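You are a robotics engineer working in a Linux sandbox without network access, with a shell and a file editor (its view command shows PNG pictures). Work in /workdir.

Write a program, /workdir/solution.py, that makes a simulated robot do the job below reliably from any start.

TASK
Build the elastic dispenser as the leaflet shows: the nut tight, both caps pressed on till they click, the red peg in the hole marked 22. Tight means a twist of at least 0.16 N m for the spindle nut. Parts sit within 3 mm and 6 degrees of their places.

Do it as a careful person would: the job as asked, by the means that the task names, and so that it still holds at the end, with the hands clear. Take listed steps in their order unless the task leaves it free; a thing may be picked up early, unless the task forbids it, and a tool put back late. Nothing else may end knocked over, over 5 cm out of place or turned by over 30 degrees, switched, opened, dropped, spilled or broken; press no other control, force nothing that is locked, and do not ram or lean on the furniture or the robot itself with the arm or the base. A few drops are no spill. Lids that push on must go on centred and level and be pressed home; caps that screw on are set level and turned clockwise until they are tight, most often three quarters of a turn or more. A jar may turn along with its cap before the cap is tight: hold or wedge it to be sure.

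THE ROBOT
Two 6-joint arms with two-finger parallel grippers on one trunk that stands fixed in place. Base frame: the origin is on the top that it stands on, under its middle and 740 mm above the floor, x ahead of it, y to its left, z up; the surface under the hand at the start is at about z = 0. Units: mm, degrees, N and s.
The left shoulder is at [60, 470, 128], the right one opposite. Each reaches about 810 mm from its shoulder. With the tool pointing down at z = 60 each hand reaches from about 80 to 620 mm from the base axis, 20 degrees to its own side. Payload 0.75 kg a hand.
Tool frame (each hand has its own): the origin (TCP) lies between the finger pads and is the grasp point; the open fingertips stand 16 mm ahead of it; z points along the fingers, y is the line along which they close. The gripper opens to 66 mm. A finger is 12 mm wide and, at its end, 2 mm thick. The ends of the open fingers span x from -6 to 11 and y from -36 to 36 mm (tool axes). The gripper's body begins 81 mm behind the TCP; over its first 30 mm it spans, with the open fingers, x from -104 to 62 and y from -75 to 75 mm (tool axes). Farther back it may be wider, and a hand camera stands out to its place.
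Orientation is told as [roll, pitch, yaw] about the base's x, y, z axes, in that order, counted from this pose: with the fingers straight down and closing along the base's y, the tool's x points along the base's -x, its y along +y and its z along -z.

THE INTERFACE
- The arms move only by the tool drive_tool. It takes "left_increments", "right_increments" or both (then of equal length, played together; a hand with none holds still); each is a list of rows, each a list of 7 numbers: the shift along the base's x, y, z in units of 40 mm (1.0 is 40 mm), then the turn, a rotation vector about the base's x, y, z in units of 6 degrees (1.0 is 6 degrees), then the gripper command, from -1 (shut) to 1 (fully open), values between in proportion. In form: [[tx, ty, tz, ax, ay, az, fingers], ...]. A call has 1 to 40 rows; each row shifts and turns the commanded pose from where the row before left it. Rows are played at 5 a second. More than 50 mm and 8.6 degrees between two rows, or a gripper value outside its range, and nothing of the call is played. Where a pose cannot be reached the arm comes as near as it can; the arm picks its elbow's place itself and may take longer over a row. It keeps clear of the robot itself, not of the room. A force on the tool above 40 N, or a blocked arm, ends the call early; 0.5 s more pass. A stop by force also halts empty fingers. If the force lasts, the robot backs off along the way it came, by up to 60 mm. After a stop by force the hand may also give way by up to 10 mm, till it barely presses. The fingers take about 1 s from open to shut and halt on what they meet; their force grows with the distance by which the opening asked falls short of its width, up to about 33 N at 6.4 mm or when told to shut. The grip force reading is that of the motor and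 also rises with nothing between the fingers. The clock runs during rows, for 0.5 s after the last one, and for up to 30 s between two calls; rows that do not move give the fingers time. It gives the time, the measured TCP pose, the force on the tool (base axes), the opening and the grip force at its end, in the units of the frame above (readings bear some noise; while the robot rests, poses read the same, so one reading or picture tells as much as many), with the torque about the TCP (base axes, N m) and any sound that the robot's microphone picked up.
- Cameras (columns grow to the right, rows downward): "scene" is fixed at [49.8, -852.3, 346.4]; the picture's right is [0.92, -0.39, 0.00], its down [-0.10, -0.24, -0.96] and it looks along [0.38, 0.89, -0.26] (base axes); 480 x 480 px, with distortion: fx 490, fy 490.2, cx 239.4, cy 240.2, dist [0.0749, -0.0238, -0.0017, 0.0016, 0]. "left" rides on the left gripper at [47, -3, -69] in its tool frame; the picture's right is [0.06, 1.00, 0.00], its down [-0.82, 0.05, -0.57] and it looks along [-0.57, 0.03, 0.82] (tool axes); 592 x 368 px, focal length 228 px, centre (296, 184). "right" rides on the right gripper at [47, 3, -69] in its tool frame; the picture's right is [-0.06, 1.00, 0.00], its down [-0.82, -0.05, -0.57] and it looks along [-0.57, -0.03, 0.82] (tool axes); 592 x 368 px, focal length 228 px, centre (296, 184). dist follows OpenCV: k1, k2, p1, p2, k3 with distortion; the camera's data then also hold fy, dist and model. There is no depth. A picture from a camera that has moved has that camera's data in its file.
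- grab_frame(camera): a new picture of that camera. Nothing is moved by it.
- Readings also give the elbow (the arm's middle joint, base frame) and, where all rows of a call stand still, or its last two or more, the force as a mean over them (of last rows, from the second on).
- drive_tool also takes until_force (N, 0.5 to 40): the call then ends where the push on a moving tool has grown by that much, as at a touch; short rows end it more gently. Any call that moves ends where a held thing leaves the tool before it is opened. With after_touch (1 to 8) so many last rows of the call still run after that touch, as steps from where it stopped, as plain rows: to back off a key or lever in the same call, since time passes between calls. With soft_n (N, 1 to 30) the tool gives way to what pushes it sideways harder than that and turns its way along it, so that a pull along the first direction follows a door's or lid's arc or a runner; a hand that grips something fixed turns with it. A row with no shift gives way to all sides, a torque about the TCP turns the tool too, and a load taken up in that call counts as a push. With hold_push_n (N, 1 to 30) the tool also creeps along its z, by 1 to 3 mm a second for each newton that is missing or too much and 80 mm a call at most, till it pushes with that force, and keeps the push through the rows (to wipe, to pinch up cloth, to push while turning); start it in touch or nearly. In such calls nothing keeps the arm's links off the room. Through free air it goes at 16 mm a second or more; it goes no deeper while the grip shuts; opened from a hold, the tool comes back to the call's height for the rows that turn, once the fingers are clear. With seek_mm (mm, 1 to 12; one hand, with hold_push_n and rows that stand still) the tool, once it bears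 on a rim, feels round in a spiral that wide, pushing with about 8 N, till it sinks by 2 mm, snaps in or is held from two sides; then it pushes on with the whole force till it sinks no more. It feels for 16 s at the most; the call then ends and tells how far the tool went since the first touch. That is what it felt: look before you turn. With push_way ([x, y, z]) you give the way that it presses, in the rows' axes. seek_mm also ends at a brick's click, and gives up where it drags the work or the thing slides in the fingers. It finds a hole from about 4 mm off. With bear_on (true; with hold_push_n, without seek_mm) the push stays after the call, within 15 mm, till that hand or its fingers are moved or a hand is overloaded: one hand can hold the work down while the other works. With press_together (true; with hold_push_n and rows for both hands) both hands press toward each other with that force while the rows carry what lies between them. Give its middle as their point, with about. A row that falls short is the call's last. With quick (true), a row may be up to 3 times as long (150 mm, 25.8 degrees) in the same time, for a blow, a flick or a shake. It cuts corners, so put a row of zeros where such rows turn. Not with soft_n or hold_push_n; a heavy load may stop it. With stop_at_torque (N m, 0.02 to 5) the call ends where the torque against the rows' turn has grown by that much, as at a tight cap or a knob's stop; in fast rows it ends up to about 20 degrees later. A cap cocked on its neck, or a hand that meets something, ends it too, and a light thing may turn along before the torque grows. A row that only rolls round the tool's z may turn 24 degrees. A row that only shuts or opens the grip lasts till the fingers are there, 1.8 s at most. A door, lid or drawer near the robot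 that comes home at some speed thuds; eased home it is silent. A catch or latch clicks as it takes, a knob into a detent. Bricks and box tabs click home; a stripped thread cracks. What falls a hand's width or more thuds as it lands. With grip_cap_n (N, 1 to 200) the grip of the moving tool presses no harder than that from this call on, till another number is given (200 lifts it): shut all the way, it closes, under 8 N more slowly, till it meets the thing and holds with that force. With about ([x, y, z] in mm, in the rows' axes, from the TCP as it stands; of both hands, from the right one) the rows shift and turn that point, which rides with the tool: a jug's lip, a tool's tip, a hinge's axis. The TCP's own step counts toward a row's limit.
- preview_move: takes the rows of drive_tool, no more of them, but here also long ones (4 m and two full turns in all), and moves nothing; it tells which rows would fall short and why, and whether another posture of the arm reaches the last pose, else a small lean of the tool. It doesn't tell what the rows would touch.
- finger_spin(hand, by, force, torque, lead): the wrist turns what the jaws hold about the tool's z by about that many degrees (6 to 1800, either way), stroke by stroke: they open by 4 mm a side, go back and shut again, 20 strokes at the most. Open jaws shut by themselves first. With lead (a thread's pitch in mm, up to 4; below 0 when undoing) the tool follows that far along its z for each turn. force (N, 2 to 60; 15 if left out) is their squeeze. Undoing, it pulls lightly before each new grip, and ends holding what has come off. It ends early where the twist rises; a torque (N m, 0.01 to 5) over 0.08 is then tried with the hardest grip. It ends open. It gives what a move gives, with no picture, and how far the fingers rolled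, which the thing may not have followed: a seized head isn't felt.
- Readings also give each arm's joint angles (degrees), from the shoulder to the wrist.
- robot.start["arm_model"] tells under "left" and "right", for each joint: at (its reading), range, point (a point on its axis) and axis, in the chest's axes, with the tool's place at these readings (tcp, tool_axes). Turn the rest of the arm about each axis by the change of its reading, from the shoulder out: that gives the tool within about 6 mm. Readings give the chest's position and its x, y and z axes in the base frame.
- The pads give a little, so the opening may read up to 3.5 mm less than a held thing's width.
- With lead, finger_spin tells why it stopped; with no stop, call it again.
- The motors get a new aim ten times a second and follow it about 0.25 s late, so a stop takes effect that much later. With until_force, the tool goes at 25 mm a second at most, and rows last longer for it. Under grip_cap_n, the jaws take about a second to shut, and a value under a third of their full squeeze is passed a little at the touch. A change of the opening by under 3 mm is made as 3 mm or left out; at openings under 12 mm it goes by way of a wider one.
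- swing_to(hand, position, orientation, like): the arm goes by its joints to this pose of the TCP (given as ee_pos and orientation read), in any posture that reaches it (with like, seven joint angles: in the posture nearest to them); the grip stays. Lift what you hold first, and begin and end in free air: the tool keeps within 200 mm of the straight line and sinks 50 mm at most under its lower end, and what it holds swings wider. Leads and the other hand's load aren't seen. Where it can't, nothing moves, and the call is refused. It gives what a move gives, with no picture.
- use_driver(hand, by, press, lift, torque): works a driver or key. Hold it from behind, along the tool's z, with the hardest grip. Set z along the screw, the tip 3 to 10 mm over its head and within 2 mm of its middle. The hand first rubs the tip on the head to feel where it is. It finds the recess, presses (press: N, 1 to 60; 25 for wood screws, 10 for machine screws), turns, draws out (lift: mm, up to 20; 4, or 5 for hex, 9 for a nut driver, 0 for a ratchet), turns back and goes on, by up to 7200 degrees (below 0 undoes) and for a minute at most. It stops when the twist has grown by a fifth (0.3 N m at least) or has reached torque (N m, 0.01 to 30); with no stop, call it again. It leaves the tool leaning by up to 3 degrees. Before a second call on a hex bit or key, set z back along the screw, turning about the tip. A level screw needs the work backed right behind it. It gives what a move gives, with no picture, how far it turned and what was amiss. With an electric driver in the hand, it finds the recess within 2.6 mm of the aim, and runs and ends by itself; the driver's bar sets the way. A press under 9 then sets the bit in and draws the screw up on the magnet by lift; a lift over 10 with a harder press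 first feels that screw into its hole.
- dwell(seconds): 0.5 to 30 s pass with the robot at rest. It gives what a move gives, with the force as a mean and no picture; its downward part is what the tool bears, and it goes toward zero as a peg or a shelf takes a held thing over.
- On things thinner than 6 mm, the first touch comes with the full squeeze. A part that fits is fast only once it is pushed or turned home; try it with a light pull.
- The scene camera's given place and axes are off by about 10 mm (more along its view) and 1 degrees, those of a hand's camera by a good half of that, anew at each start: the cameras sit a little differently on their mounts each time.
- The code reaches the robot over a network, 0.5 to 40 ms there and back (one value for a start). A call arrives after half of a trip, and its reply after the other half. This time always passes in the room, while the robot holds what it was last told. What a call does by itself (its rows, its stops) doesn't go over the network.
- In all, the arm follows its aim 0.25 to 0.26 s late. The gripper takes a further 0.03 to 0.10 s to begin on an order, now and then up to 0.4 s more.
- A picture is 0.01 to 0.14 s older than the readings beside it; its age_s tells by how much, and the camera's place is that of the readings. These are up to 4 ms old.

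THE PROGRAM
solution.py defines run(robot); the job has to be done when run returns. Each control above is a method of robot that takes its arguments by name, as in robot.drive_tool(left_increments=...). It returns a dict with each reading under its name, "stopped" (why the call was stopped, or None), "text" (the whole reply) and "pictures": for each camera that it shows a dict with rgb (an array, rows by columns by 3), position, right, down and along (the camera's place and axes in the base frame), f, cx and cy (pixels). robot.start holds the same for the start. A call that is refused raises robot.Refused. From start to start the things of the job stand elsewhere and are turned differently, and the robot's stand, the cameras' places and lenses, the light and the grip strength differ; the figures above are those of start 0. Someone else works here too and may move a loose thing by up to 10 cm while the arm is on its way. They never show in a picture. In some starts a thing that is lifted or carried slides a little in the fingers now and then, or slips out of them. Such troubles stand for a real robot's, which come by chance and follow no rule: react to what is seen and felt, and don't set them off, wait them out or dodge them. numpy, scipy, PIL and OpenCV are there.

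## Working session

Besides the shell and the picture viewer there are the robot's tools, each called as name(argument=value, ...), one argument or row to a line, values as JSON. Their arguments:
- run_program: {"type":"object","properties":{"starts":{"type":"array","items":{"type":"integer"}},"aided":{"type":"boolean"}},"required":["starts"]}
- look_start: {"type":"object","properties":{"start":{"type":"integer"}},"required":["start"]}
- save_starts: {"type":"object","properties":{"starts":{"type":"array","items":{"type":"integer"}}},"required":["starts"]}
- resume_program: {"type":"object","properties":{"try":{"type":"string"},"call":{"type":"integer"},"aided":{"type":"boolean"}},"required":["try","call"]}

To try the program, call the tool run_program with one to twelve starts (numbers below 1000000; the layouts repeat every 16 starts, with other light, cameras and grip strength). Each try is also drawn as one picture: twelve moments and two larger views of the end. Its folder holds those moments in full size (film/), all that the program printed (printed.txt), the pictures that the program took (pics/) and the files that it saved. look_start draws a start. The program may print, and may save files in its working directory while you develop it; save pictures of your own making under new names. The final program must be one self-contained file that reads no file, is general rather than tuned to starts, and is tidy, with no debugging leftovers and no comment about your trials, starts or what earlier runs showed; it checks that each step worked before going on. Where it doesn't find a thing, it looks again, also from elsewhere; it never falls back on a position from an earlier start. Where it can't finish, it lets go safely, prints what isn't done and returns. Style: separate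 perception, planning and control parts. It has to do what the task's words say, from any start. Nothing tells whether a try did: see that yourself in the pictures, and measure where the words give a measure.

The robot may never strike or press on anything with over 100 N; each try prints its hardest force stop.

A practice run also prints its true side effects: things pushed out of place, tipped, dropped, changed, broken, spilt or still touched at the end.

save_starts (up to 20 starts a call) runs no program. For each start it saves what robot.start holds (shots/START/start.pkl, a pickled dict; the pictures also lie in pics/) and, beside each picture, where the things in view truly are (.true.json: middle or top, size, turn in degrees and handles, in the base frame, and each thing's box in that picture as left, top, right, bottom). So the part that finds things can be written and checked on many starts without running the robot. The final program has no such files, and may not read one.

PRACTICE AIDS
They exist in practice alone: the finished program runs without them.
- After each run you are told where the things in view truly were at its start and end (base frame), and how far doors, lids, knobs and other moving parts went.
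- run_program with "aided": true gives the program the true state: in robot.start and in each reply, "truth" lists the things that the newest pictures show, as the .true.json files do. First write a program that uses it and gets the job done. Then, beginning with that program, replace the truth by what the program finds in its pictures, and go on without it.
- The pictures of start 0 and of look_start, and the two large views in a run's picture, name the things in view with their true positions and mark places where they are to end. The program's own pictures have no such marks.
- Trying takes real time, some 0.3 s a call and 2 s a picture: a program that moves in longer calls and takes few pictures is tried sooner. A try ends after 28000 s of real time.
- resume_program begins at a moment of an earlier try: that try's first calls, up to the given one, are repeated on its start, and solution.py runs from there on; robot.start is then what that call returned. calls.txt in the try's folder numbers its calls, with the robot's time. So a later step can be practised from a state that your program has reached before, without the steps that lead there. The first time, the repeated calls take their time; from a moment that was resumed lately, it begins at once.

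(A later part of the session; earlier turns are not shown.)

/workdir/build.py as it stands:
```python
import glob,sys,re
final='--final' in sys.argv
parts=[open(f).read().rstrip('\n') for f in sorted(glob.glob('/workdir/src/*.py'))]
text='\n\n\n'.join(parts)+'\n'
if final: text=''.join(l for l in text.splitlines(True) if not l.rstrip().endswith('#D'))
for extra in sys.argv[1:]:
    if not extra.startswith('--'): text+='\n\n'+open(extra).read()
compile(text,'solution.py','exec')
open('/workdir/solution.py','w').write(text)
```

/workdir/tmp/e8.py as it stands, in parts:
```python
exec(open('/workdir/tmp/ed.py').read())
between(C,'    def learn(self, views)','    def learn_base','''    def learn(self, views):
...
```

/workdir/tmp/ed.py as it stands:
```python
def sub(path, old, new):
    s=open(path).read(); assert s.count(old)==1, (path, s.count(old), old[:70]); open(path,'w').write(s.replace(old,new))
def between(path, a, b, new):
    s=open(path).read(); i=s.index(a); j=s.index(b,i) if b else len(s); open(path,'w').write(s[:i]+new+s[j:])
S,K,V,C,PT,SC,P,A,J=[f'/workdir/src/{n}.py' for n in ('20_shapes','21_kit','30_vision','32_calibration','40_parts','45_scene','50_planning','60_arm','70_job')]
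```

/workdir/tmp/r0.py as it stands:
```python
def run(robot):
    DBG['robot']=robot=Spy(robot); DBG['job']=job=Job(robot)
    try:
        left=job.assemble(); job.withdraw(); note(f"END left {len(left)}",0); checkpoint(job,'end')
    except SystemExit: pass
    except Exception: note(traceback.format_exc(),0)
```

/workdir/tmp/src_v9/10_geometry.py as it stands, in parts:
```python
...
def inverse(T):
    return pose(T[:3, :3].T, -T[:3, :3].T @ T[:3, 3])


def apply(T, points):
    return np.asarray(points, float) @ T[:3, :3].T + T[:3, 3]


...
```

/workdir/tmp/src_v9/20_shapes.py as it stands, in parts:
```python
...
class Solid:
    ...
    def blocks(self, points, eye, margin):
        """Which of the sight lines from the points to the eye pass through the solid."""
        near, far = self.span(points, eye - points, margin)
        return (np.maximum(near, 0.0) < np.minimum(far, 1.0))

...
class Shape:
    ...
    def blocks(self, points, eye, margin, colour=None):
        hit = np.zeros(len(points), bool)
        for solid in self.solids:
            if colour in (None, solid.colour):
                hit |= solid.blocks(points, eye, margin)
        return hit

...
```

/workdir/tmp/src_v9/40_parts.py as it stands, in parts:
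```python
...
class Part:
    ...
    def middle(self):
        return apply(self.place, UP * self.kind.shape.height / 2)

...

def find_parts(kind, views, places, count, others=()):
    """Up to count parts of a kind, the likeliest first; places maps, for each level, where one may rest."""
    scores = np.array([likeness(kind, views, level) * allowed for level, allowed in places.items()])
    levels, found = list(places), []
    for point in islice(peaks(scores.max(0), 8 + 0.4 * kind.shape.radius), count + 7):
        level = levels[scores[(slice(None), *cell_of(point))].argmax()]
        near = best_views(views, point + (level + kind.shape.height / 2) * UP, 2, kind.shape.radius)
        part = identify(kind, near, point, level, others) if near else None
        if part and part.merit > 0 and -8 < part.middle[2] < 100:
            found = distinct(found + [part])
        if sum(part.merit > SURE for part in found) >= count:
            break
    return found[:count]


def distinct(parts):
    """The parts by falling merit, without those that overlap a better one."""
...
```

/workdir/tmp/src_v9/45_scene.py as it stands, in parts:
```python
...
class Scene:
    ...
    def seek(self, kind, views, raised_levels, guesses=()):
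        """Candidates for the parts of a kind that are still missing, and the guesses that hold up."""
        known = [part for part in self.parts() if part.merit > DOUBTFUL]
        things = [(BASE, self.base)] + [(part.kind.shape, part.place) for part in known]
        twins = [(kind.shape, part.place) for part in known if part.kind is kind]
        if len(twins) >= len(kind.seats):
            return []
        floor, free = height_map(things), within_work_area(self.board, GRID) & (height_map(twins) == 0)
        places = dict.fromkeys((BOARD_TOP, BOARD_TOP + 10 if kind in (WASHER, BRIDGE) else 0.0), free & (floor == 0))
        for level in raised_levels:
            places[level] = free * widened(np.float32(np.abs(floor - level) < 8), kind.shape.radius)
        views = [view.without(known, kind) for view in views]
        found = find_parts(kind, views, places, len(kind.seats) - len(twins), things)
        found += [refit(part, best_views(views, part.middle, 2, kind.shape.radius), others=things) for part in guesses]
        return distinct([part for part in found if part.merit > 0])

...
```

```bash
cd /workdir && cat src/21_kit.py src/30_vision.py; cat tmp/pv.py
```

```text
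# The base's frame lies under its middle; u runs along the rule from 0 to 26, v away from it.
PLATE_TOP = 14.0
RULE_TOP = 28.0
SPINDLE = np.array([-90.0, 19.0, 0.0])
SPINDLE_TOP = 74.0
PINS = np.array([[45.0, 13.0, 0.0], [75.0, 35.0, 0.0], [105.0, 13.0, 0.0]])
PIN_TOP = 55.0
RULE_HOLES = {mark: np.array([10.0 * mark - 135.0, -52.0, 0.0]) for mark in (18, 20, 22, 24, 26)}

BASE = Shape(
    [Box((-154.6, -74.5, 0), (154.6, 74.5, 13.2), "green", foot=False),
     Box((-145.05, -70.1, PLATE_TOP), (145.05, -43.9, RULE_TOP), "warm"),
     Cylinder(3, RULE_TOP, 44, "metal", (-135, -52), rims="", sides=False),
     Cylinder(4.9, PLATE_TOP, 62, "dark", SPINDLE, rims="b"),
     Cylinder(3.7, 62, SPINDLE_TOP, "dark", SPINDLE, rims="", sides=False)]
    + [Cylinder(2.84, PLATE_TOP, PIN_TOP - 2, "dark", pin, rims="b") for pin in PINS],
    [Hole(4.12, RULE_TOP, at) for at in RULE_HOLES.values()], rounded=("green",))

# The board's frame lies on the table under its middle, with x away from the robot.
BOARD_TOP = 12.0
BOARD_HALF = np.array([290.0, 360.0])
LEAFLET_FOOT, LEAFLET_HALF_WIDTH, LEAFLET_SLOPE = 86.0, 210.0, 1.38
BOARD = Shape(
    [Box((*-BOARD_HALF, 0), (*BOARD_HALF, BOARD_TOP), "blue", step=10, foot=False),
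     Box((0, -135, BOARD_TOP), (30, -105, 27), "warm", foot=False)]
    + [Box((x - 2, 111, BOARD_TOP), (x + 2, 159, 20), "warm", foot=False) for x in (6.5, 24.5)]
    + [Box((-254, y - 3, BOARD_TOP), (-190, y + 3, 24), "warm", foot=False) for y in (-271, -239)],
    [Hole(4.3, 27, (15, -120))])

# A kind of part: its shape; its hue against the board's (logarithms of red to green and of
# green to blue); its width between the fingers and the height at which they take it;
# and, in the base's frame, its seats and the height at which its close fit begins.
Kind = namedtuple("Kind", "name shape hue width grip seats entry")

WASHER = Kind(
    "brake washer", Shape([Cylinder(18.75, 0, 6, "warm")],
                          [Hole(6.1, 6, dark=False, depth=6), Hole(6.1, 0, facing=-1, dark=False, depth=6)]),
    (0.41, 0.23), 38.0, 4.6, [SPINDLE + 14 * UP], 62.0)
TURNTABLE = Kind(
    "turntable", Shape([Cylinder(52, 0, 3, "grey", rims="t", sides=False), Cylinder(10.9, 3, 41, "grey")],
                       [Hole(5.9, 41)]),
    (0.03, -0.01), 21.8, 27.0, [SPINDLE + 20 * UP], 62.0)
ROLL = Kind(
    "elastic roll", Shape([Cylinder(47, 0, 13, "blue"), Cylinder(16.8, 13, 34, "warm")], [Hole(12.4, 34)]),
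    (-0.07, -0.31), 33.6, 24.0, [SPINDLE + 23 * UP], 61.0)
COVER = Kind(
    "reel cover", Shape([Cylinder(52, 0, 3, "white", rims="t", sides=False), Cylinder(23.9, 3, 20, "white")],
                        [Hole(18.3, 20)]),
    (0.06, 0.01), 47.8, 13.0, [SPINDLE + 36 * UP], 57.0)
NUT = Kind(
    "spindle nut", Shape([Cylinder(20.6, 6, 16, "dark"), Cylinder(10, 0, 6, "dark", rims="", sides=False)],
                         [Hole(4.2, 16), Hole(4.2, 0, facing=-1)]),
    (0.04, -0.05), 41.2, 10.5, [SPINDLE + 61.5 * UP], SPINDLE_TOP)
NUT_BOSS = Shape([Cylinder(10, 0, 6, "dark"), Cylinder(15, 6, 7, "dark", rims="", sides=False)])
ROLLER = Kind(
    "guide roller", Shape([Cylinder(10.95, 0, 2, "warm", rims="b", sides=False), Cylinder(8.9, 2, 22, "warm", rims=""),
                           Cylinder(10.95, 22, 24, "warm", rims="t", sides=False)],
                          [Hole(4.15, 24), Hole(4.15, 0, facing=-1)]),
    (0.55, 0.62), 21.9, 12.0, [pin + 14 * UP for pin in PINS], PIN_TOP)
BRIDGE_MIDDLE = np.array([75.0, 24.0, 0.0])
BRIDGE = Kind(
    "bridge plate", Shape([Box((-42.8, -22, 0), (42.8, 22, 5), "metal", step=2, foot=False)],
                          [Hole(3.6, 5, pin - BRIDGE_MIDDLE, dark=False) for pin in PINS]),
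    (0.06, 0.0), 44.0, 4.6, [BRIDGE_MIDDLE + 38 * UP], PIN_TOP)
CAP = Kind(
    "pin cap", Shape([Cylinder(7.45, 0, 14.3, "blue"), Cylinder(5, 14.3, 17, "blue", rims="t", sides=False)],
                     [Hole(3.4, 0, facing=-1)]),
    (-0.32, -0.52), 14.9, 9.0, [pin + 44 * UP for pin in PINS[::2]], PIN_TOP)
PEG = Kind(
    "red peg", Shape([Cylinder(7, 13, 35, "red"), Cylinder(6, 35, 36, "red", rims="t", sides=False),
                      Cylinder(3.9, 1.3, 13, "metal", rims="b"), Cylinder(2.8, 0, 1.3, "metal", rims="", sides=False)]),
    (0.82, 0.05), 14.0, 25.0, [RULE_HOLES[22] + 15 * UP], RULE_TOP)
# The radii under which a part counts as small and over which it counts as large.
SMALL, LARGE = 15.0, 40.0
LEAFLET_ORDER = (WASHER, TURNTABLE, ROLL, COVER, NUT, ROLLER, BRIDGE, CAP, PEG)
# ----------------------------------------------------------------------------
# Perception: colours, edges and the fit of a shape to pictures
# ----------------------------------------------------------------------------

GAMMA = 2.2
# What sets a colour off from its surroundings, as weights of the logarithms of red, green and blue.
TINTS = {"warm": (1, 0, -1), "blue": (-1, 0, 1), "green": (-1, 1, 0), "red": (1, -1, 0),
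         "dark": (-1 / 3, -1 / 3, -1 / 3), "grey": (0.2, -0.8, -0.4), "white": (1 / 3, 1 / 3, 1 / 3)}


def ramp(value, low, high):
    return np.clip((value - low) / (high - low), 0.0, 1.0)


def log_colour(rgb):
    return np.log(rgb + 12.0)


class View:
    """One picture with the pose of its camera (x right, y down, z ahead)."""

    def __init__(self, picture, camera):
        self.picture = picture
        self.rgb = np.asarray(picture["rgb"], np.float32)
        self.light = (self.rgb / 255) ** GAMMA
        self.glare = ramp(cv2.erode(self.rgb.mean(2), np.ones((5, 5))), 215, 240)
        self.focal = float(picture["f"])
        self.centre = np.array([picture["cx"], picture["cy"]], float) - 0.5
        self.camera = camera
        self.mask([])

    def mask(self, hulls):
        """Marks all as free but the picture's border and the convex hulls of sets of points."""
        free = np.pad(np.ones(np.array(self.rgb.shape[:2]) - 2, np.uint8), 1)
        for points in hulls:
            cv2.fillConvexPoly(free, cv2.convexHull(np.round(self.project(points)).astype(np.int32)), 0)
        self.hulls, self.free = hulls, cv2.erode(free, np.ones((7, 7)))

    def without(self, parts, kind):
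        """A copy for seeking a kind: known parts of that kind are masked, and for a large kind large parts' edges."""
        view = copy(self)
        view.mask(self.hulls + [part.corners for part in parts if part.kind is kind])
        for part in parts:
            if min(part.kind.shape.radius, kind.shape.radius) > LARGE:
                points, *_, seen = part.kind.shape.edges(apply(inverse(part.place), self.camera[:3, 3]))
                for pixel in np.round(self.project(apply(part.place, points[seen]))).astype(int).tolist():
                    cv2.circle(view.free, pixel, 3, 0, -1)
        return view

    def pixels_of(self, local):
        return local[..., :2] / np.maximum(local[..., 2:], 1.0) * self.focal + self.centre

    def project(self, points):
        return self.pixels_of(apply(inverse(self.camera), points))

    def on_level(self, pixels, height):
        """Where the pixels' rays meet a level plane."""
        rays = (np.asarray(pixels) - self.centre) / self.focal @ self.camera[:3, :2].T + self.camera[:3, 2]
        return self.camera[:3, 3] + rays * (height - self.camera[2, 3]) / np.minimum(rays[..., 2:], -1e-3)

    def tint(self, colour):
        return log_colour(cv2.GaussianBlur(self.rgb, (0, 0), 0.8)) @ np.float32(TINTS[colour])

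    def blobs(self, colour, smallest, largest, step=0.08):
        """Pixel lists of the patches that a tint sets off at any of many levels."""
        tint = self.tint(colour)
        shown = tint[self.free > 0]
        for level in np.arange(np.percentile(shown, 25), shown.max(), step):
            _, labels, stats, _ = cv2.connectedComponentsWithStats(((tint > level) & (self.free > 0)).astype(np.uint8))
            for label in 1 + np.flatnonzero((stats[1:, 4] > smallest) & (stats[1:, 4] < largest)):
                left, top, width, height, _ = stats[label]
                yield np.argwhere(labels[top:top + height, left:left + width] == label)[:, ::-1] + (left, top)

    def from_above(self, height):
        """The picture as a map of a level plane, and how much each cell of it is worth."""
        rays = GRID + np.float32(height * UP - self.camera[:3, 3])
        local = rays @ np.float32(self.camera[:3, :3])
        pixels, square = self.pixels_of(local), (rays * rays).sum(2)
        shown = cv2.erode(self.sample(self.free, pixels) * (local[..., 2] > 30), np.ones((3, 3)))
        worth = shown * ramp(-rays[..., 2] / np.sqrt(square), 0.5, 0.75) * (9e4 / square) ** 2
        return log_colour(self.sample(self.rgb, pixels)), np.float32(worth)

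    def shows(self, pixels):
        height, width = self.free.shape
        u, v = np.clip(np.round(np.atleast_2d(pixels)), 0, [width - 1, height - 1]).astype(int).T
        return self.free[v, u] > 0

    def sees(self, points):
        return self.shows(self.project(points)) & ((points - self.camera[:3, 3]) @ self.camera[:3, 2] > 30)

    def colours(self, points):
        return log_colour(self.sample(self.rgb, self.project(points)[None])[0]) if len(points) else np.zeros((0, 3))

    @staticmethod
    def sample(image, pixels):
        pixels = np.asarray(pixels, np.float32)
        return cv2.remap(image, pixels[..., 0], pixels[..., 1], cv2.INTER_LINEAR,
                         borderMode=cv2.BORDER_REPLICATE)

    def find_edges(self, pixels, normals, cues, reach):
        """Searches along the normals; gives each edge's distance (px) and a trust from 0 to 1."""
        steps = np.arange(-np.ceil(reach) - 3, np.ceil(reach) + 3.01, 0.5)
        line = pixels[:, None] + steps[None, :, None] * normals[:, None]
        aside = 0.8 * normals[:, None, ::-1] * [1, -1]
        light = sum(self.sample(self.light, line + k * aside) for k in (-1, 0, 1)) / 3
        light = gaussian_filter1d(light, 1.0, axis=1, mode="nearest")
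        slope = np.linalg.norm(np.gradient(light, 0.5, axis=1), axis=2)
        profile = 255 * light ** (1 / GAMMA)
        contrast = np.linalg.norm(np.gradient(profile, 0.5, axis=1), axis=2) / (profile.mean(2) + 40)
        change = np.roll(log_colour(profile), 3, axis=1) - np.roll(log_colour(profile), -3, axis=1)
        gate = np.full(slope.shape, 0.6)
        for cue in set(cues) & set(TINTS):
            gate[cues == cue] = np.maximum(ramp(change[cues == cue] @ TINTS[cue], 0.03, 0.25), 0.3 * (reach < 3))
        trust = gate * ramp(contrast, 0.02, 0.12)
        trust *= (slope >= np.roll(slope, 1, axis=1)) & (slope > np.roll(slope, -1, axis=1))
        trust *= np.abs(steps) <= reach + 0.25
        merit = trust * np.sqrt(contrast) * np.exp(-0.8 * (steps / reach) ** 2)
        rows, best = np.arange(len(pixels)), np.clip(merit.argmax(1), 1, len(steps) - 2)
        before, peak, after = (slope[rows, best + k] for k in (-1, 0, 1))
        fine = 0.25 * (before - after) / np.minimum(before - 2 * peak + after, -1e-6)
        return steps[best] + np.clip(fine, -0.25, 0.25), trust[rows, best]

    def edge_matches(self, shape, place, others, reach):
        """The shape's edge samples in sight, with where the picture has them."""
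        to_camera = inverse(self.camera) @ place
        points, tangents, across, cues, seen = shape.edges(inverse(to_camera)[:3, 3])
        local = apply(to_camera, points)
        pixels = self.pixels_of(local)
        seen &= (local[:, 2] > 15) & self.shows(pixels)
        for other, other_place in others:
            to_other = inverse(other_place)
            seen &= ~other.blocks(apply(to_other @ place, points) + 3.0 * unit(
                apply(to_other, self.camera[:3, 3]) - apply(to_other @ place, points)),
                apply(to_other, self.camera[:3, 3]), 1.0)
        index = np.flatnonzero(seen)
        if len(index) == 0:
            return None
        pixels, local = pixels[index], local[index]
        along = unit(self.pixels_of(local + 0.1 * tangents[index] @ to_camera[:3, :3].T) - pixels)
        outward = self.pixels_of(local + 0.1 * across[index] @ to_camera[:3, :3].T) - pixels
        normals = along[:, ::-1] * [1, -1]
        normals *= np.sign((normals * outward).sum(1))[:, None]
        distance, trust = self.find_edges(pixels, normals, cues[index], reach)
        glare = self.sample(self.glare, pixels[None])[0] * shape.pale
        return Matches(points[index], pixels + distance[:, None] * normals, normals, trust, cues[index], glare)


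Matches = namedtuple("Matches", "points pixels normals trust cues glare")
Fit = namedtuple("Fit", "place support count strength weight")


def fit_shape(shape, views, guess, doubt, reaches=(6, 3, 2, 1.5), others=(), pivot=None, start=None):
    """Moves a shape from its guessed place until its edges lie on those of the pictures.

    doubt gives the guess's standard deviations (3 in mm, 3 in degrees) in the frame pivot.
    The result tells the share of the edges that were found, their number, their mean
    trust and the weight matrix of what the pictures alone say. Edges of a pale shape that
    are lost in glare count little against it.
    """
    pivot = guess if pivot is None else pivot
    in_pivot = inverse(pivot) @ guess
    prior = np.diag(1 / np.r_[doubt[:3], np.radians(doubt[3:])] ** 2)
    moved = np.eye(4) if start is None else inverse(pivot) @ start @ inverse(in_pivot)
    for reach in reaches:
        matched = [(view, view.edge_matches(shape, pivot @ moved @ in_pivot, others, reach)) for view in views]
        for scale in (0.6, 0.4, 0.3, 0.3):
            weight, pull, trusts = np.zeros((6, 6)), np.zeros(6), [np.zeros(1)]
            for view, match in matched:
                if match is None:
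                    continue
                to_camera = inverse(view.camera) @ pivot
                points = apply(moved @ in_pivot, match.points)
                local = apply(to_camera, points)
                error = ((view.pixels_of(local) - match.pixels) * match.normals).sum(1)
                depth = np.maximum(local[:, 2:], 1.0)
                slope = np.c_[match.normals, -(match.normals * local[:, :2]).sum(1) / depth[:, 0]]
                slope = (slope * view.focal / depth) @ to_camera[:3, :3]
                jacobian = np.c_[slope, np.cross(points - moved[:3, 3], slope)]
                share = match.trust / (1 + (error / (scale * reach)) ** 2) / max(1.0, reach / 2) ** 2
                weight += (jacobian.T * share) @ jacobian
                pull += jacobian.T @ (share * error)
                trusts.append(match.trust * (np.abs(error) < np.maximum(1.0, 0.5 * view.focal / depth[:, 0])))
            step = -np.linalg.solve(weight + prior, pull + prior @ offset_of(moved))
            moved = pose(turn(step[3:]) @ moved[:3, :3], moved[:3, 3] + step[:3])
    trusts = np.concatenate(trusts)
    found = trusts > 0.15
    glare = np.concatenate([[0.0]] + [match.glare for _, match in matched if match is not None])
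    support = found.sum() / (len(found) - 0.7 * glare[~found].sum())
    return Fit(pivot @ moved @ in_pivot, support, found.sum(), trusts.mean(), weight)
# views from a run's pics folder
exec(open('/workdir/tmp/dev.py').read()); exec(open('/workdir/tmp/dbg.py').read())
from PIL import Image
def note(t,level=1):
    if VERB[0]: print(t)
VERB=[True]
def cp(run,call=10**6):
    f=[f for f in sorted(glob.glob(f'/workdir/runs/{run}/cp*.pkl')) if int(f[-8:-4])<=call][-1]; return U_(open(f,'rb')).load()
def pic_files(run):
    fs=glob.glob(f'/workdir/runs/{run}/pics/*_left.png')+glob.glob(f'/workdir/runs/{run}/pics/*_right.png')
    fs=[f for n,f in sorted((int(os.path.basename(f).split('_')[0]),f) for f in fs) if n>0]
    cs=[int(l.split()[0]) for l in open(f'/workdir/runs/{run}/calls.txt') if 'grab_frame' in l]
    return list(zip(cs[::-1],fs[::-1]))[::-1]
def view_of(f,cal,opening=66.0):
    side='left' if 'left' in os.path.basename(f) else 'right'; j=json.load(open(f[:-4]+'.json')); j['rgb']=np.asarray(Image.open(f).convert('RGB'))
    tool=camT(j)@inverse(camera_mount(side)); return HandView(j,side,cal.chains[side].backward(tool),opening,cal)
def views_at(run,calls,cal,opening=66.0):
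    return [view_of(f,cal,opening) for n,f in pic_files(run) if n in calls]
```

```bash
cd /workdir && export OMP_NUM_THREADS=1 OPENBLAS_NUM_THREADS=1 && cat tmp/pp.py && python tmp/pp.py 2 1 042_start343:53 042_start343:55 042_start343:91 042_start343:93; cat src/20_shapes.py
```

```text
# pp.py cols scale run:call ... : the program's pictures nearest before these calls
exec(open('/workdir/tmp/pv.py').read())
ims=[]
for a in sys.argv[3:]:
    run,c=a.split(':'); run=sorted(glob.glob(f'/workdir/runs/*_start{run}'))[-1].split('/')[-1] if '_' not in run else run
    n,f=[(n,f) for n,f in pic_files(run) if n<=int(c)][-1]
    im=cv2.resize((255*(cv2.imread(f)/255.)**.75).astype(np.uint8),None,fx=float(sys.argv[2]),fy=float(sys.argv[2]),interpolation=cv2.INTER_CUBIC); cv2.putText(im,f'{run[-3:]}:{n}',(4,16),0,.5,(0,255,255),1); ims.append(im)
mont(ims,int(sys.argv[1]),'/workdir/tmp/m.png')
# ----------------------------------------------------------------------------
# Shapes: the kit's parts as cylinders, boxes and holes, each in its own frame
# ----------------------------------------------------------------------------

class Solid:
    """What cylinders and boxes share: a colour class and a test for rays."""

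    def blocks(self, points, eye, margin):
        """Which of the sight lines from the points to the eye pass through the solid."""
        near, far = self.span(points, eye - points, margin)
        return (np.maximum(near, 0.0) < np.minimum(far, 1.0))

    @staticmethod
    def slab(start, step, low, high):
        step = np.where(np.abs(step) < 1e-9, 1e-9, step)
        a, b = (low - start) / step, (high - start) / step
        return np.minimum(a, b), np.maximum(a, b)


def circle_edge(centre, radius):
    angles = np.linspace(0, 2 * np.pi, int(np.clip(4 * round(radius), 24, 120)), endpoint=False)
    out = np.c_[np.cos(angles), np.sin(angles), 0 * angles]
    return centre + radius * out, np.cross(UP, out), out


def line_edge(a, b, out, step):
    count = max(2, int(round(np.linalg.norm(b - a)) / step))
    share = (np.arange(count)[:, None] + 1.0) / (count + 1)
    return a + share * (b - a), np.tile(unit(b - a), (count, 1)), np.tile(out, (count, 1))


class Cylinder(Solid):
    def __init__(self, radius, low, high, colour, at=(0, 0), rims="tb", sides=True):
        self.radius, self.low, self.high, self.colour = radius, low, high, colour
        self.at, self.rims, self.sides = np.array([at[0], at[1], 0.0]), rims, sides
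        rim = circle_edge(self.at, radius)[0]
        self.corners = np.r_[rim + UP * low, rim + UP * high]

    def span(self, start, step, margin):
        near, far = self.slab(start[:, 2], step[:, 2], self.low - margin, self.high + margin)
        p, d = (start - self.at)[:, :2], step[:, :2]
        a, b = np.maximum((d * d).sum(1), 1e-9), (p * d).sum(1)
        square = b * b - a * ((p * p).sum(1) - (self.radius + margin) ** 2)
        root = np.sqrt(np.maximum(square, 0))
        return np.maximum(near, (-b - root) / a), np.minimum(far, (-b + root) / a)

    def edges(self, eye):
        for rim, height in (("t", self.high), ("b", self.low)):
            if rim in self.rims:
                yield circle_edge(self.at + UP * height, self.radius)
        distance = gap(eye, self.at)
        if self.sides and self.high - self.low > 3.5 and distance > 1.5 * self.radius:
            for side in (-1, 1):
                out = heading(bearing(eye - self.at) + side * np.degrees(np.arccos(self.radius / distance)))
                foot = self.at + self.radius * out
                yield line_edge(foot + UP * self.low, foot + UP * self.high, out, 1.5)


class Box(Solid):
    def __init__(self, low, high, colour, step=3.0, foot=True):
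        self.low, self.high = np.array(low, float), np.array(high, float)
        self.colour, self.step, self.foot = colour, step, foot
        self.corners = np.array(list(product(*zip(self.low, self.high))))

    def span(self, start, step, margin):
        near, far = self.slab(start, step, self.low - margin, self.high + margin)
        return near.max(1), far.min(1)

    def edges(self, eye):
        (x0, y0, z0), (x1, y1, z1) = self.low, self.high
        corners = np.array([[x0, y0, 0], [x1, y0, 0], [x1, y1, 0], [x0, y1, 0]])
        for k in range(4):
            a, b = corners[k], corners[(k + 1) % 4]
            out = unit(np.cross(b - a, UP))
            for height in (z1, z0)[:1 + self.foot]:
                yield line_edge(a + UP * height, b + UP * height, out, self.step)


class Hole:
    """The mouth of a bore; it faces up, or down where facing is -1. With a depth it can be seen through."""

    def __init__(self, radius, height, at=(0, 0), facing=1, dark=True, depth=0):
        self.radius, self.centre = radius, np.array([at[0], at[1], height], float)
        self.facing, self.dark, self.depth = facing, dark, depth

    def edges(self, eye):
        """The rim, and what shows of the far rim, drawn in the mouth's plane."""
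        over = (eye[2] - self.centre[2]) * self.facing
        if over > 0:
            yield circle_edge(self.centre, self.radius)
        if over > 0 and self.depth:
            share = self.depth / (over + self.depth)
            middle = self.centre + share * (eye - self.centre) * (1, 1, 0)
            points, tangents, out = circle_edge(middle, (1 - share) * self.radius)
            within = np.linalg.norm(points - self.centre, axis=1) < self.radius - 1
            yield points[within], tangents[within], out[within]


class Shape:
    """Solids and holes; of the colours named as rounded only the outlines count."""

    def __init__(self, solids, holes=(), rounded=()):
        self.solids, self.holes, self.rounded = list(solids), list(holes), rounded
        self.colours = sorted({solid.colour for solid in self.solids})
        self.pale = self.solids[0].colour in ("white", "metal")
        self.corners = np.concatenate([solid.corners for solid in self.solids])
        self.height = self.corners[:, 2].max()
        self.radius = np.hypot(*self.corners[:, :2].T).max()

    def blocks(self, points, eye, margin, colour=None):
        hit = np.zeros(len(points), bool)
        for solid in self.solids:
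            if colour in (None, solid.colour):
                hit |= solid.blocks(points, eye, margin)
        return hit

    def edges(self, eye):
        """Edge samples for an eye: points, tangents, outward ways, cues and which are in sight.

        The cue says what the picture has to show there: the solid's colour ending (an
        outline), a dark hole, or any step at all (a crease).
        """
        rows = []
        for solid in self.solids:
            for points, tangents, out in solid.edges(eye):
                rows.append((points, tangents, out, np.full(len(points), solid.colour, object)))
        for hole in self.holes:
            for points, tangents, out in hole.edges(eye):
                rows.append((points, tangents, out, np.full(len(points), "dark" if hole.dark else "crease", object)))
        points, tangents, out, cues = (np.concatenate(column) for column in zip(*rows))
        sight = unit(eye - points)
        seen = ~self.blocks(points + 0.3 * sight, eye, -0.02)
        across = unit(np.cross(tangents, sight))
        across *= np.sign((across * out).sum(1) + 1e-9)[:, None]
        for colour in self.colours:
            own = np.flatnonzero(cues == colour)
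            beside = points[own] + 0.7 * across[own] - 400 * sight[own]
            inside = own[self.blocks(beside, eye, 0.0, colour)]
            cues[inside] = "crease"
            if colour in self.rounded:
                seen[inside] = False
        return points, tangents, across, cues, seen
```

View /workdir/tmp/m.png

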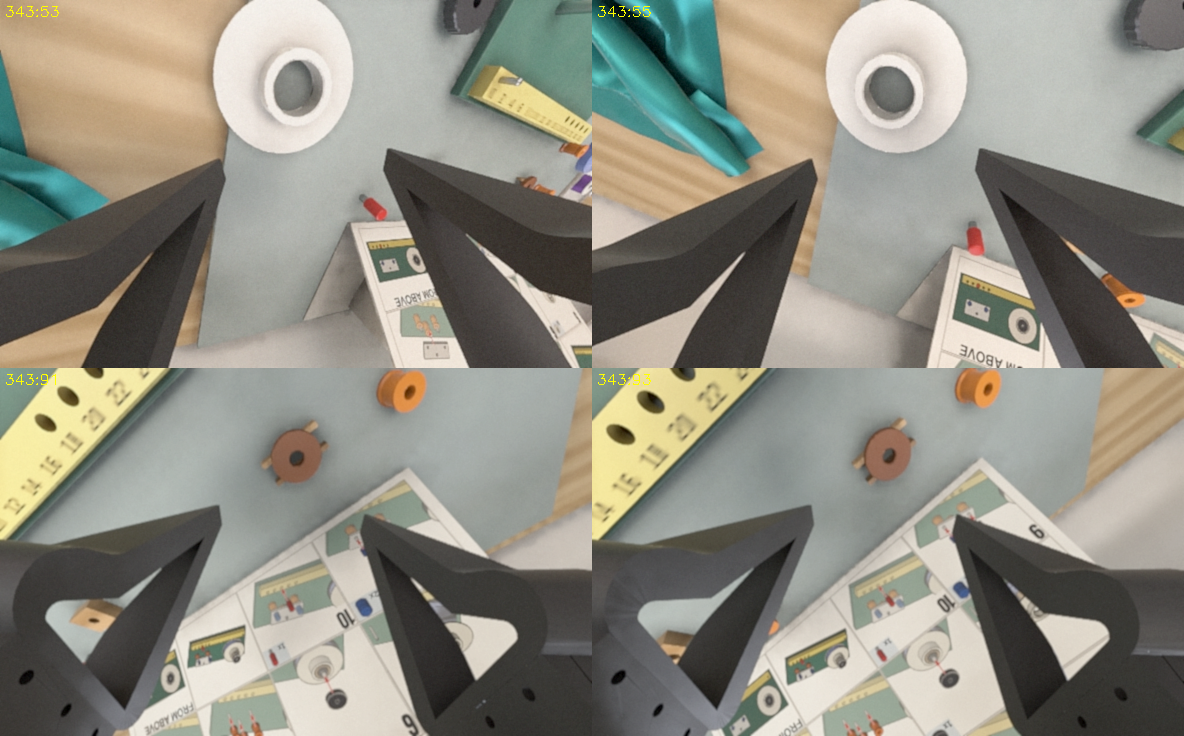

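```bash
cd /workdir && export OMP_NUM_THREADS=1 OPENBLAS_NUM_THREADS=1 && cat > tmp/e1.py <<'EOF'
exec(open('/workdir/tmp/ed.py').read())
sub(PT,'''def find_parts(kind''','''def plausible(part, others):
    """Whether a part was seen, at a height where one can rest, and not for the most part inside another thing."""
    corners = [(shape, apply(inverse(place), part.corners)) for shape, place in others]
    buried = any(shape.blocks(points, points, -1.5).mean() > 0.5 for shape, points in corners)
    return part.merit > 0 and -8 < part.middle[2] < 100 and not buried


def find_parts(kind''')
sub(PT,"if part and part.merit > 0 and -8 < part.middle[2] < 100:","if part and plausible(part, others):")
sub(SC,"return distinct([part for part in found if part.merit > 0])","return distinct([part for part in found if plausible(part, things)])")
EOF
python tmp/e1.py && python build.py tmp/dbg.py tmp/r0.py && (timeout 560 python tmp/t34.py 042_start343 042_start233 042_start336 042_start313 > tmp/o1.txt 2>&1 &  timeout 560 python tmp/t34.py 042_start355 042_start335 042_start358 042_start342 > tmp/o2.txt 2>&1; wait; cat tmp/o1.txt tmp/o2.txt); grep -h stock runs/042*/dbg.txt | sed 's/\[[^]]*\]//g'
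```

```text
343 50 68s 12 13 new [('washer', [488, 161, 24], 5, 0.82)] old [('washer', [453, -297, 25], 11, 0.91), ('washer', [488, 161, 20], 16, 0.8)] low [('washer', 0.82)]
233 50 81s 12 12 new [] old [] low [('cover', 0.8), ('cap', 0.83), ('cap', 0.82)]
336 50 31s 12 12 new [] old [] low []
313 50 37s 12 12 new [] old [] low [('cap', 0.84), ('cap', 0.83)]
355 50 38s 12 12 new [] old [] low []
335 50 40s 13 13 new [] old [] low [('cap', 0.79), ('cap', 0.72)]
358 50 31s 12 12 new [] old [] low []
342 50 53s 12 12 new [] old [] low []
50 stock turntablet10m1.00 platet2m0.91 rollt0m1.09 nutt4m1.11 washert0m0.88 rollert1m1.13 rollert1m1.12 rollert1m1.10 pegt1m0.97 covert2m0.82 capt1m0.82 capt1m0.82
50 stock turntablet10m0.98 covert1m0.96 platet0m0.92 rollt1m1.11 nutt3m1.08 washert1m0.88 rollert1m1.10 rollert1m1.06 rollert0m1.05 pegt1m0.95 capt1m0.84 capt1m0.83
564 stock platet1m0.95 rollert0m1.12 rollert1m1.10 rollert1m1.07 pegt1m0.92 capt1m0.84 capt1m0.82
50 stock turntablet0m1.00 covert0m1.10 platet1m1.00 rollt1m1.08 nutt2m1.10 washert1m0.85 rollert1m1.11 rollert1m1.08 rollert0m1.07 capt0m0.91 pegt1m0.93 capt1m0.81 capt0m0.73
732 stock pegt0m0.93 capt1m0.78
50 stock turntablet0m1.08 covert1m0.95 platet1m1.00 rollt0m1.01 nutt3m1.13 washert2m0.90 rollert0m1.12 rollert0m1.11 rollert0m1.05 capt0m0.89 capt0m0.88 pegt1m0.97
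131 stock turntablet1m1.06 covert1m0.95 platet2m0.98 rollt0m1.02 nutt3m1.13 rollert1m1.11 rollert1m1.10 rollert0m1.09 capt0m0.92 capt0m0.88 pegt1m0.95
50 stock turntablet1m1.04 covert12m1.00 platet1m1.00 rollt1m1.10 nutt3m1.11 washert1m0.86 rollert1m1.06 rollert1m1.05 rollert1m1.03 capt0m0.88 capt0m0.86 pegt1m0.86
50 stock turntablet0m0.92 covert0m1.04 platet3m0.98 rollt0m1.06 nutt2m1.05 rollert1m1.08 rollert0m1.07 rollert0m1.04 capt0m0.87 capt1m0.87 pegt1m0.92 washert11m0.91 washert16m0.80
83 stock turntablet0m1.00 covert0m1.09 platet2m0.96 rollt0m1.06 nutt1m1.08 washert2m0.87 rollert1m1.12 rollert0m1.11 rollert0m1.06 capt1m0.90 capt1m0.86 pegt1m0.95
611 stock platet3m0.96 rollert0m1.05 capt1m0.89 pegt1m0.92 capt1m0.82
50 stock turntablet10m1.03 covert0m1.09 platet0m0.96 rollt1m1.08 nutt3m1.01 washert2m0.88 rollert1m1.11 rollert1m1.11 rollert0m1.09 capt1m0.96 capt0m0.94 pegt1m0.91
50 stock turntablet1m1.03 covert12m1.08 platet1m1.00 rollt0m1.11 nutt4m1.11 washert2m0.87 rollert1m1.11 rollert1m1.08 rollert1m1.07 capt0m0.89 capt0m0.88 pegt2m0.97
```

```bash
cd /workdir && grep -n -B4 -A12 TROUBLE runs/042_start336/dbg.txt | grep -v lower | cut -c1-260; echo; grep -h stock runs/042_start336/dbg.txt | cut -c1-80; echo; grep -n -B4 -A10 TROUBLE runs/042_start335/dbg.txt | grep -v lower | cut -c1-260; grep -h stock runs/042_start335/dbg.txt | head -1 | grep -o "cap.*"; echo;  grep -n -B3 -A3 "TROUBLE the guide" runs/042_start343/dbg.txt | grep -v lower | cut -c1-260
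```

```text
49-96 == turntable  clock 256.2 cpu 74
50-100 inspect turntable[199 260  32]t0m1.09
51-100 plan left final True tilt 8 cost 1.3
52-103 above turntable[196 258  32]t0m-0.00 moved [-3.4 -2.3 -0.1] arm [-0.1  0.2 30.3]
53:103 TROUBLE the turntable is not where it was
54-131 base s0.95 n448 [0.5 0.7 0. ] s0.98 n732 [0.3 0.  0.8] s0.99 n676 [-0.2  0.6  0.3] s1.00 n627 [-0.3 -0.4  0.9]
55-131 stock turntable[287 288  31]t1m1.06 cover[ 465 -331   19]t1m0.95 plate[ 261 -233   27]t2m0.98 roll[493 329  27]t0m1.02 nut[ 383 -203   17]t3m1.13 roller[ 491 -170   21]t1m1.11 roller[424 212  23]t1m1.10 roller[ 480 -127   25]t0m1.09 cap[ 320 -337   22]t
56-136 base s0.95 n532 [0.2 0.6 0.4] s0.89 n431 [-0.  -0.6 -0.2]
57-136   base near s0.95 n533 d[0.3 0.4 0.4]
58-136   base near s0.89 n431 d[-0.3 -0.6 -0.1]
59-136 seat None None
60-140 inspect turntable[287 287  32]t1m1.08
61-140 plan left final True tilt 1 cost 2.2
62-143 above turntable[287 287  32]t0m1.12 moved [-0.1 -0.   0. ] arm [-0.2  0.1 33. ]

50 stock turntable[199 261  32]t0m1.08 cover[ 464 -331   20]t1m0.95 plate[ 262 -
131 stock turntable[287 288  31]t1m1.06 cover[ 465 -331   19]t1m0.95 plate[ 261 

477-700   base near s0.69 n172 d[-0.1  2.3  0.1]
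478-700 seat cap[372 -78  68]t1m0.66 [-0.1  0.7  3.2]
479-700 == pin cap  clock 1279.3 cpu 153
480-704 inspect cap[ 312 -381   35]t1m0.00
481:704 TROUBLE the pin cap is not where it was
482-732 base s0.98 n394 [-0.4  1.9  0.2] s0.98 n564 [-0.1  2.   0.5] s0.96 n262 [-0.2  1.7  0.1] s0.99 n472 [-0.3  2.4  0.4]
483-732 stock peg[ 499 -237   29]t0m0.93 cap[ 319 -403    8]t1m0.78
484-737 base s0.96 n324 [-0.2  0.1 -0.2] s0.83 n293 [ 0.1  0.2 -0.1]
485-737   base near s0.96 n321 d[-0.1 -0.1 -0.4]
486-737   base near s0.83 n292 d[ 0.2  0.1 -0. ]
487-737 seat None None
488-741 inspect cap[ 318 -403    9]t0m0.89
489-741 plan right final True tilt 0 cost 3.6
490-744 above cap[ 318 -403    9]t0m0.95 moved [-0.1 -0.   0.3] arm [-1.  -0.1 24.9]
cap[ 328 -368   21]t0m0.91 peg[ 498 -238   29]t1m0.93 cap[ 317 -379   36]t1m0.81 cap[ 318 -403    8]t0m0.73

313-579 inspect roller[533 -22  24]t1m1.11
314-579 plan right final True tilt 25 cost 5.3
315-583 above roller[533 -22  24]t1m-0.00 moved [0.6 0.1 0. ] arm [ 3.9 -2.2 34.4]
316:583 TROUBLE the guide roller is not where it was
317-611 base s0.78 n365 [-0.8  1.   1.3] s0.97 n413 [ 0.1 -0.2  0.3] s0.96 n415 [0.2 0.1 0.4] s0.98 n428 [ 0.3  0.  -0.2]
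318-611 stock plate[ 267 -238   24]t3m0.96 roller[501  52  24]t0m1.05 cap[ 317 -314   19]t1m0.89 peg[ 540 -178   29]t1m0.92 cap[ 356 -335   19]t1m0.82
319-615 base s0.79 n461 [-0.2 -0.1  0.8] s0.93 n550 [-1.  -0.1  1.6]
```

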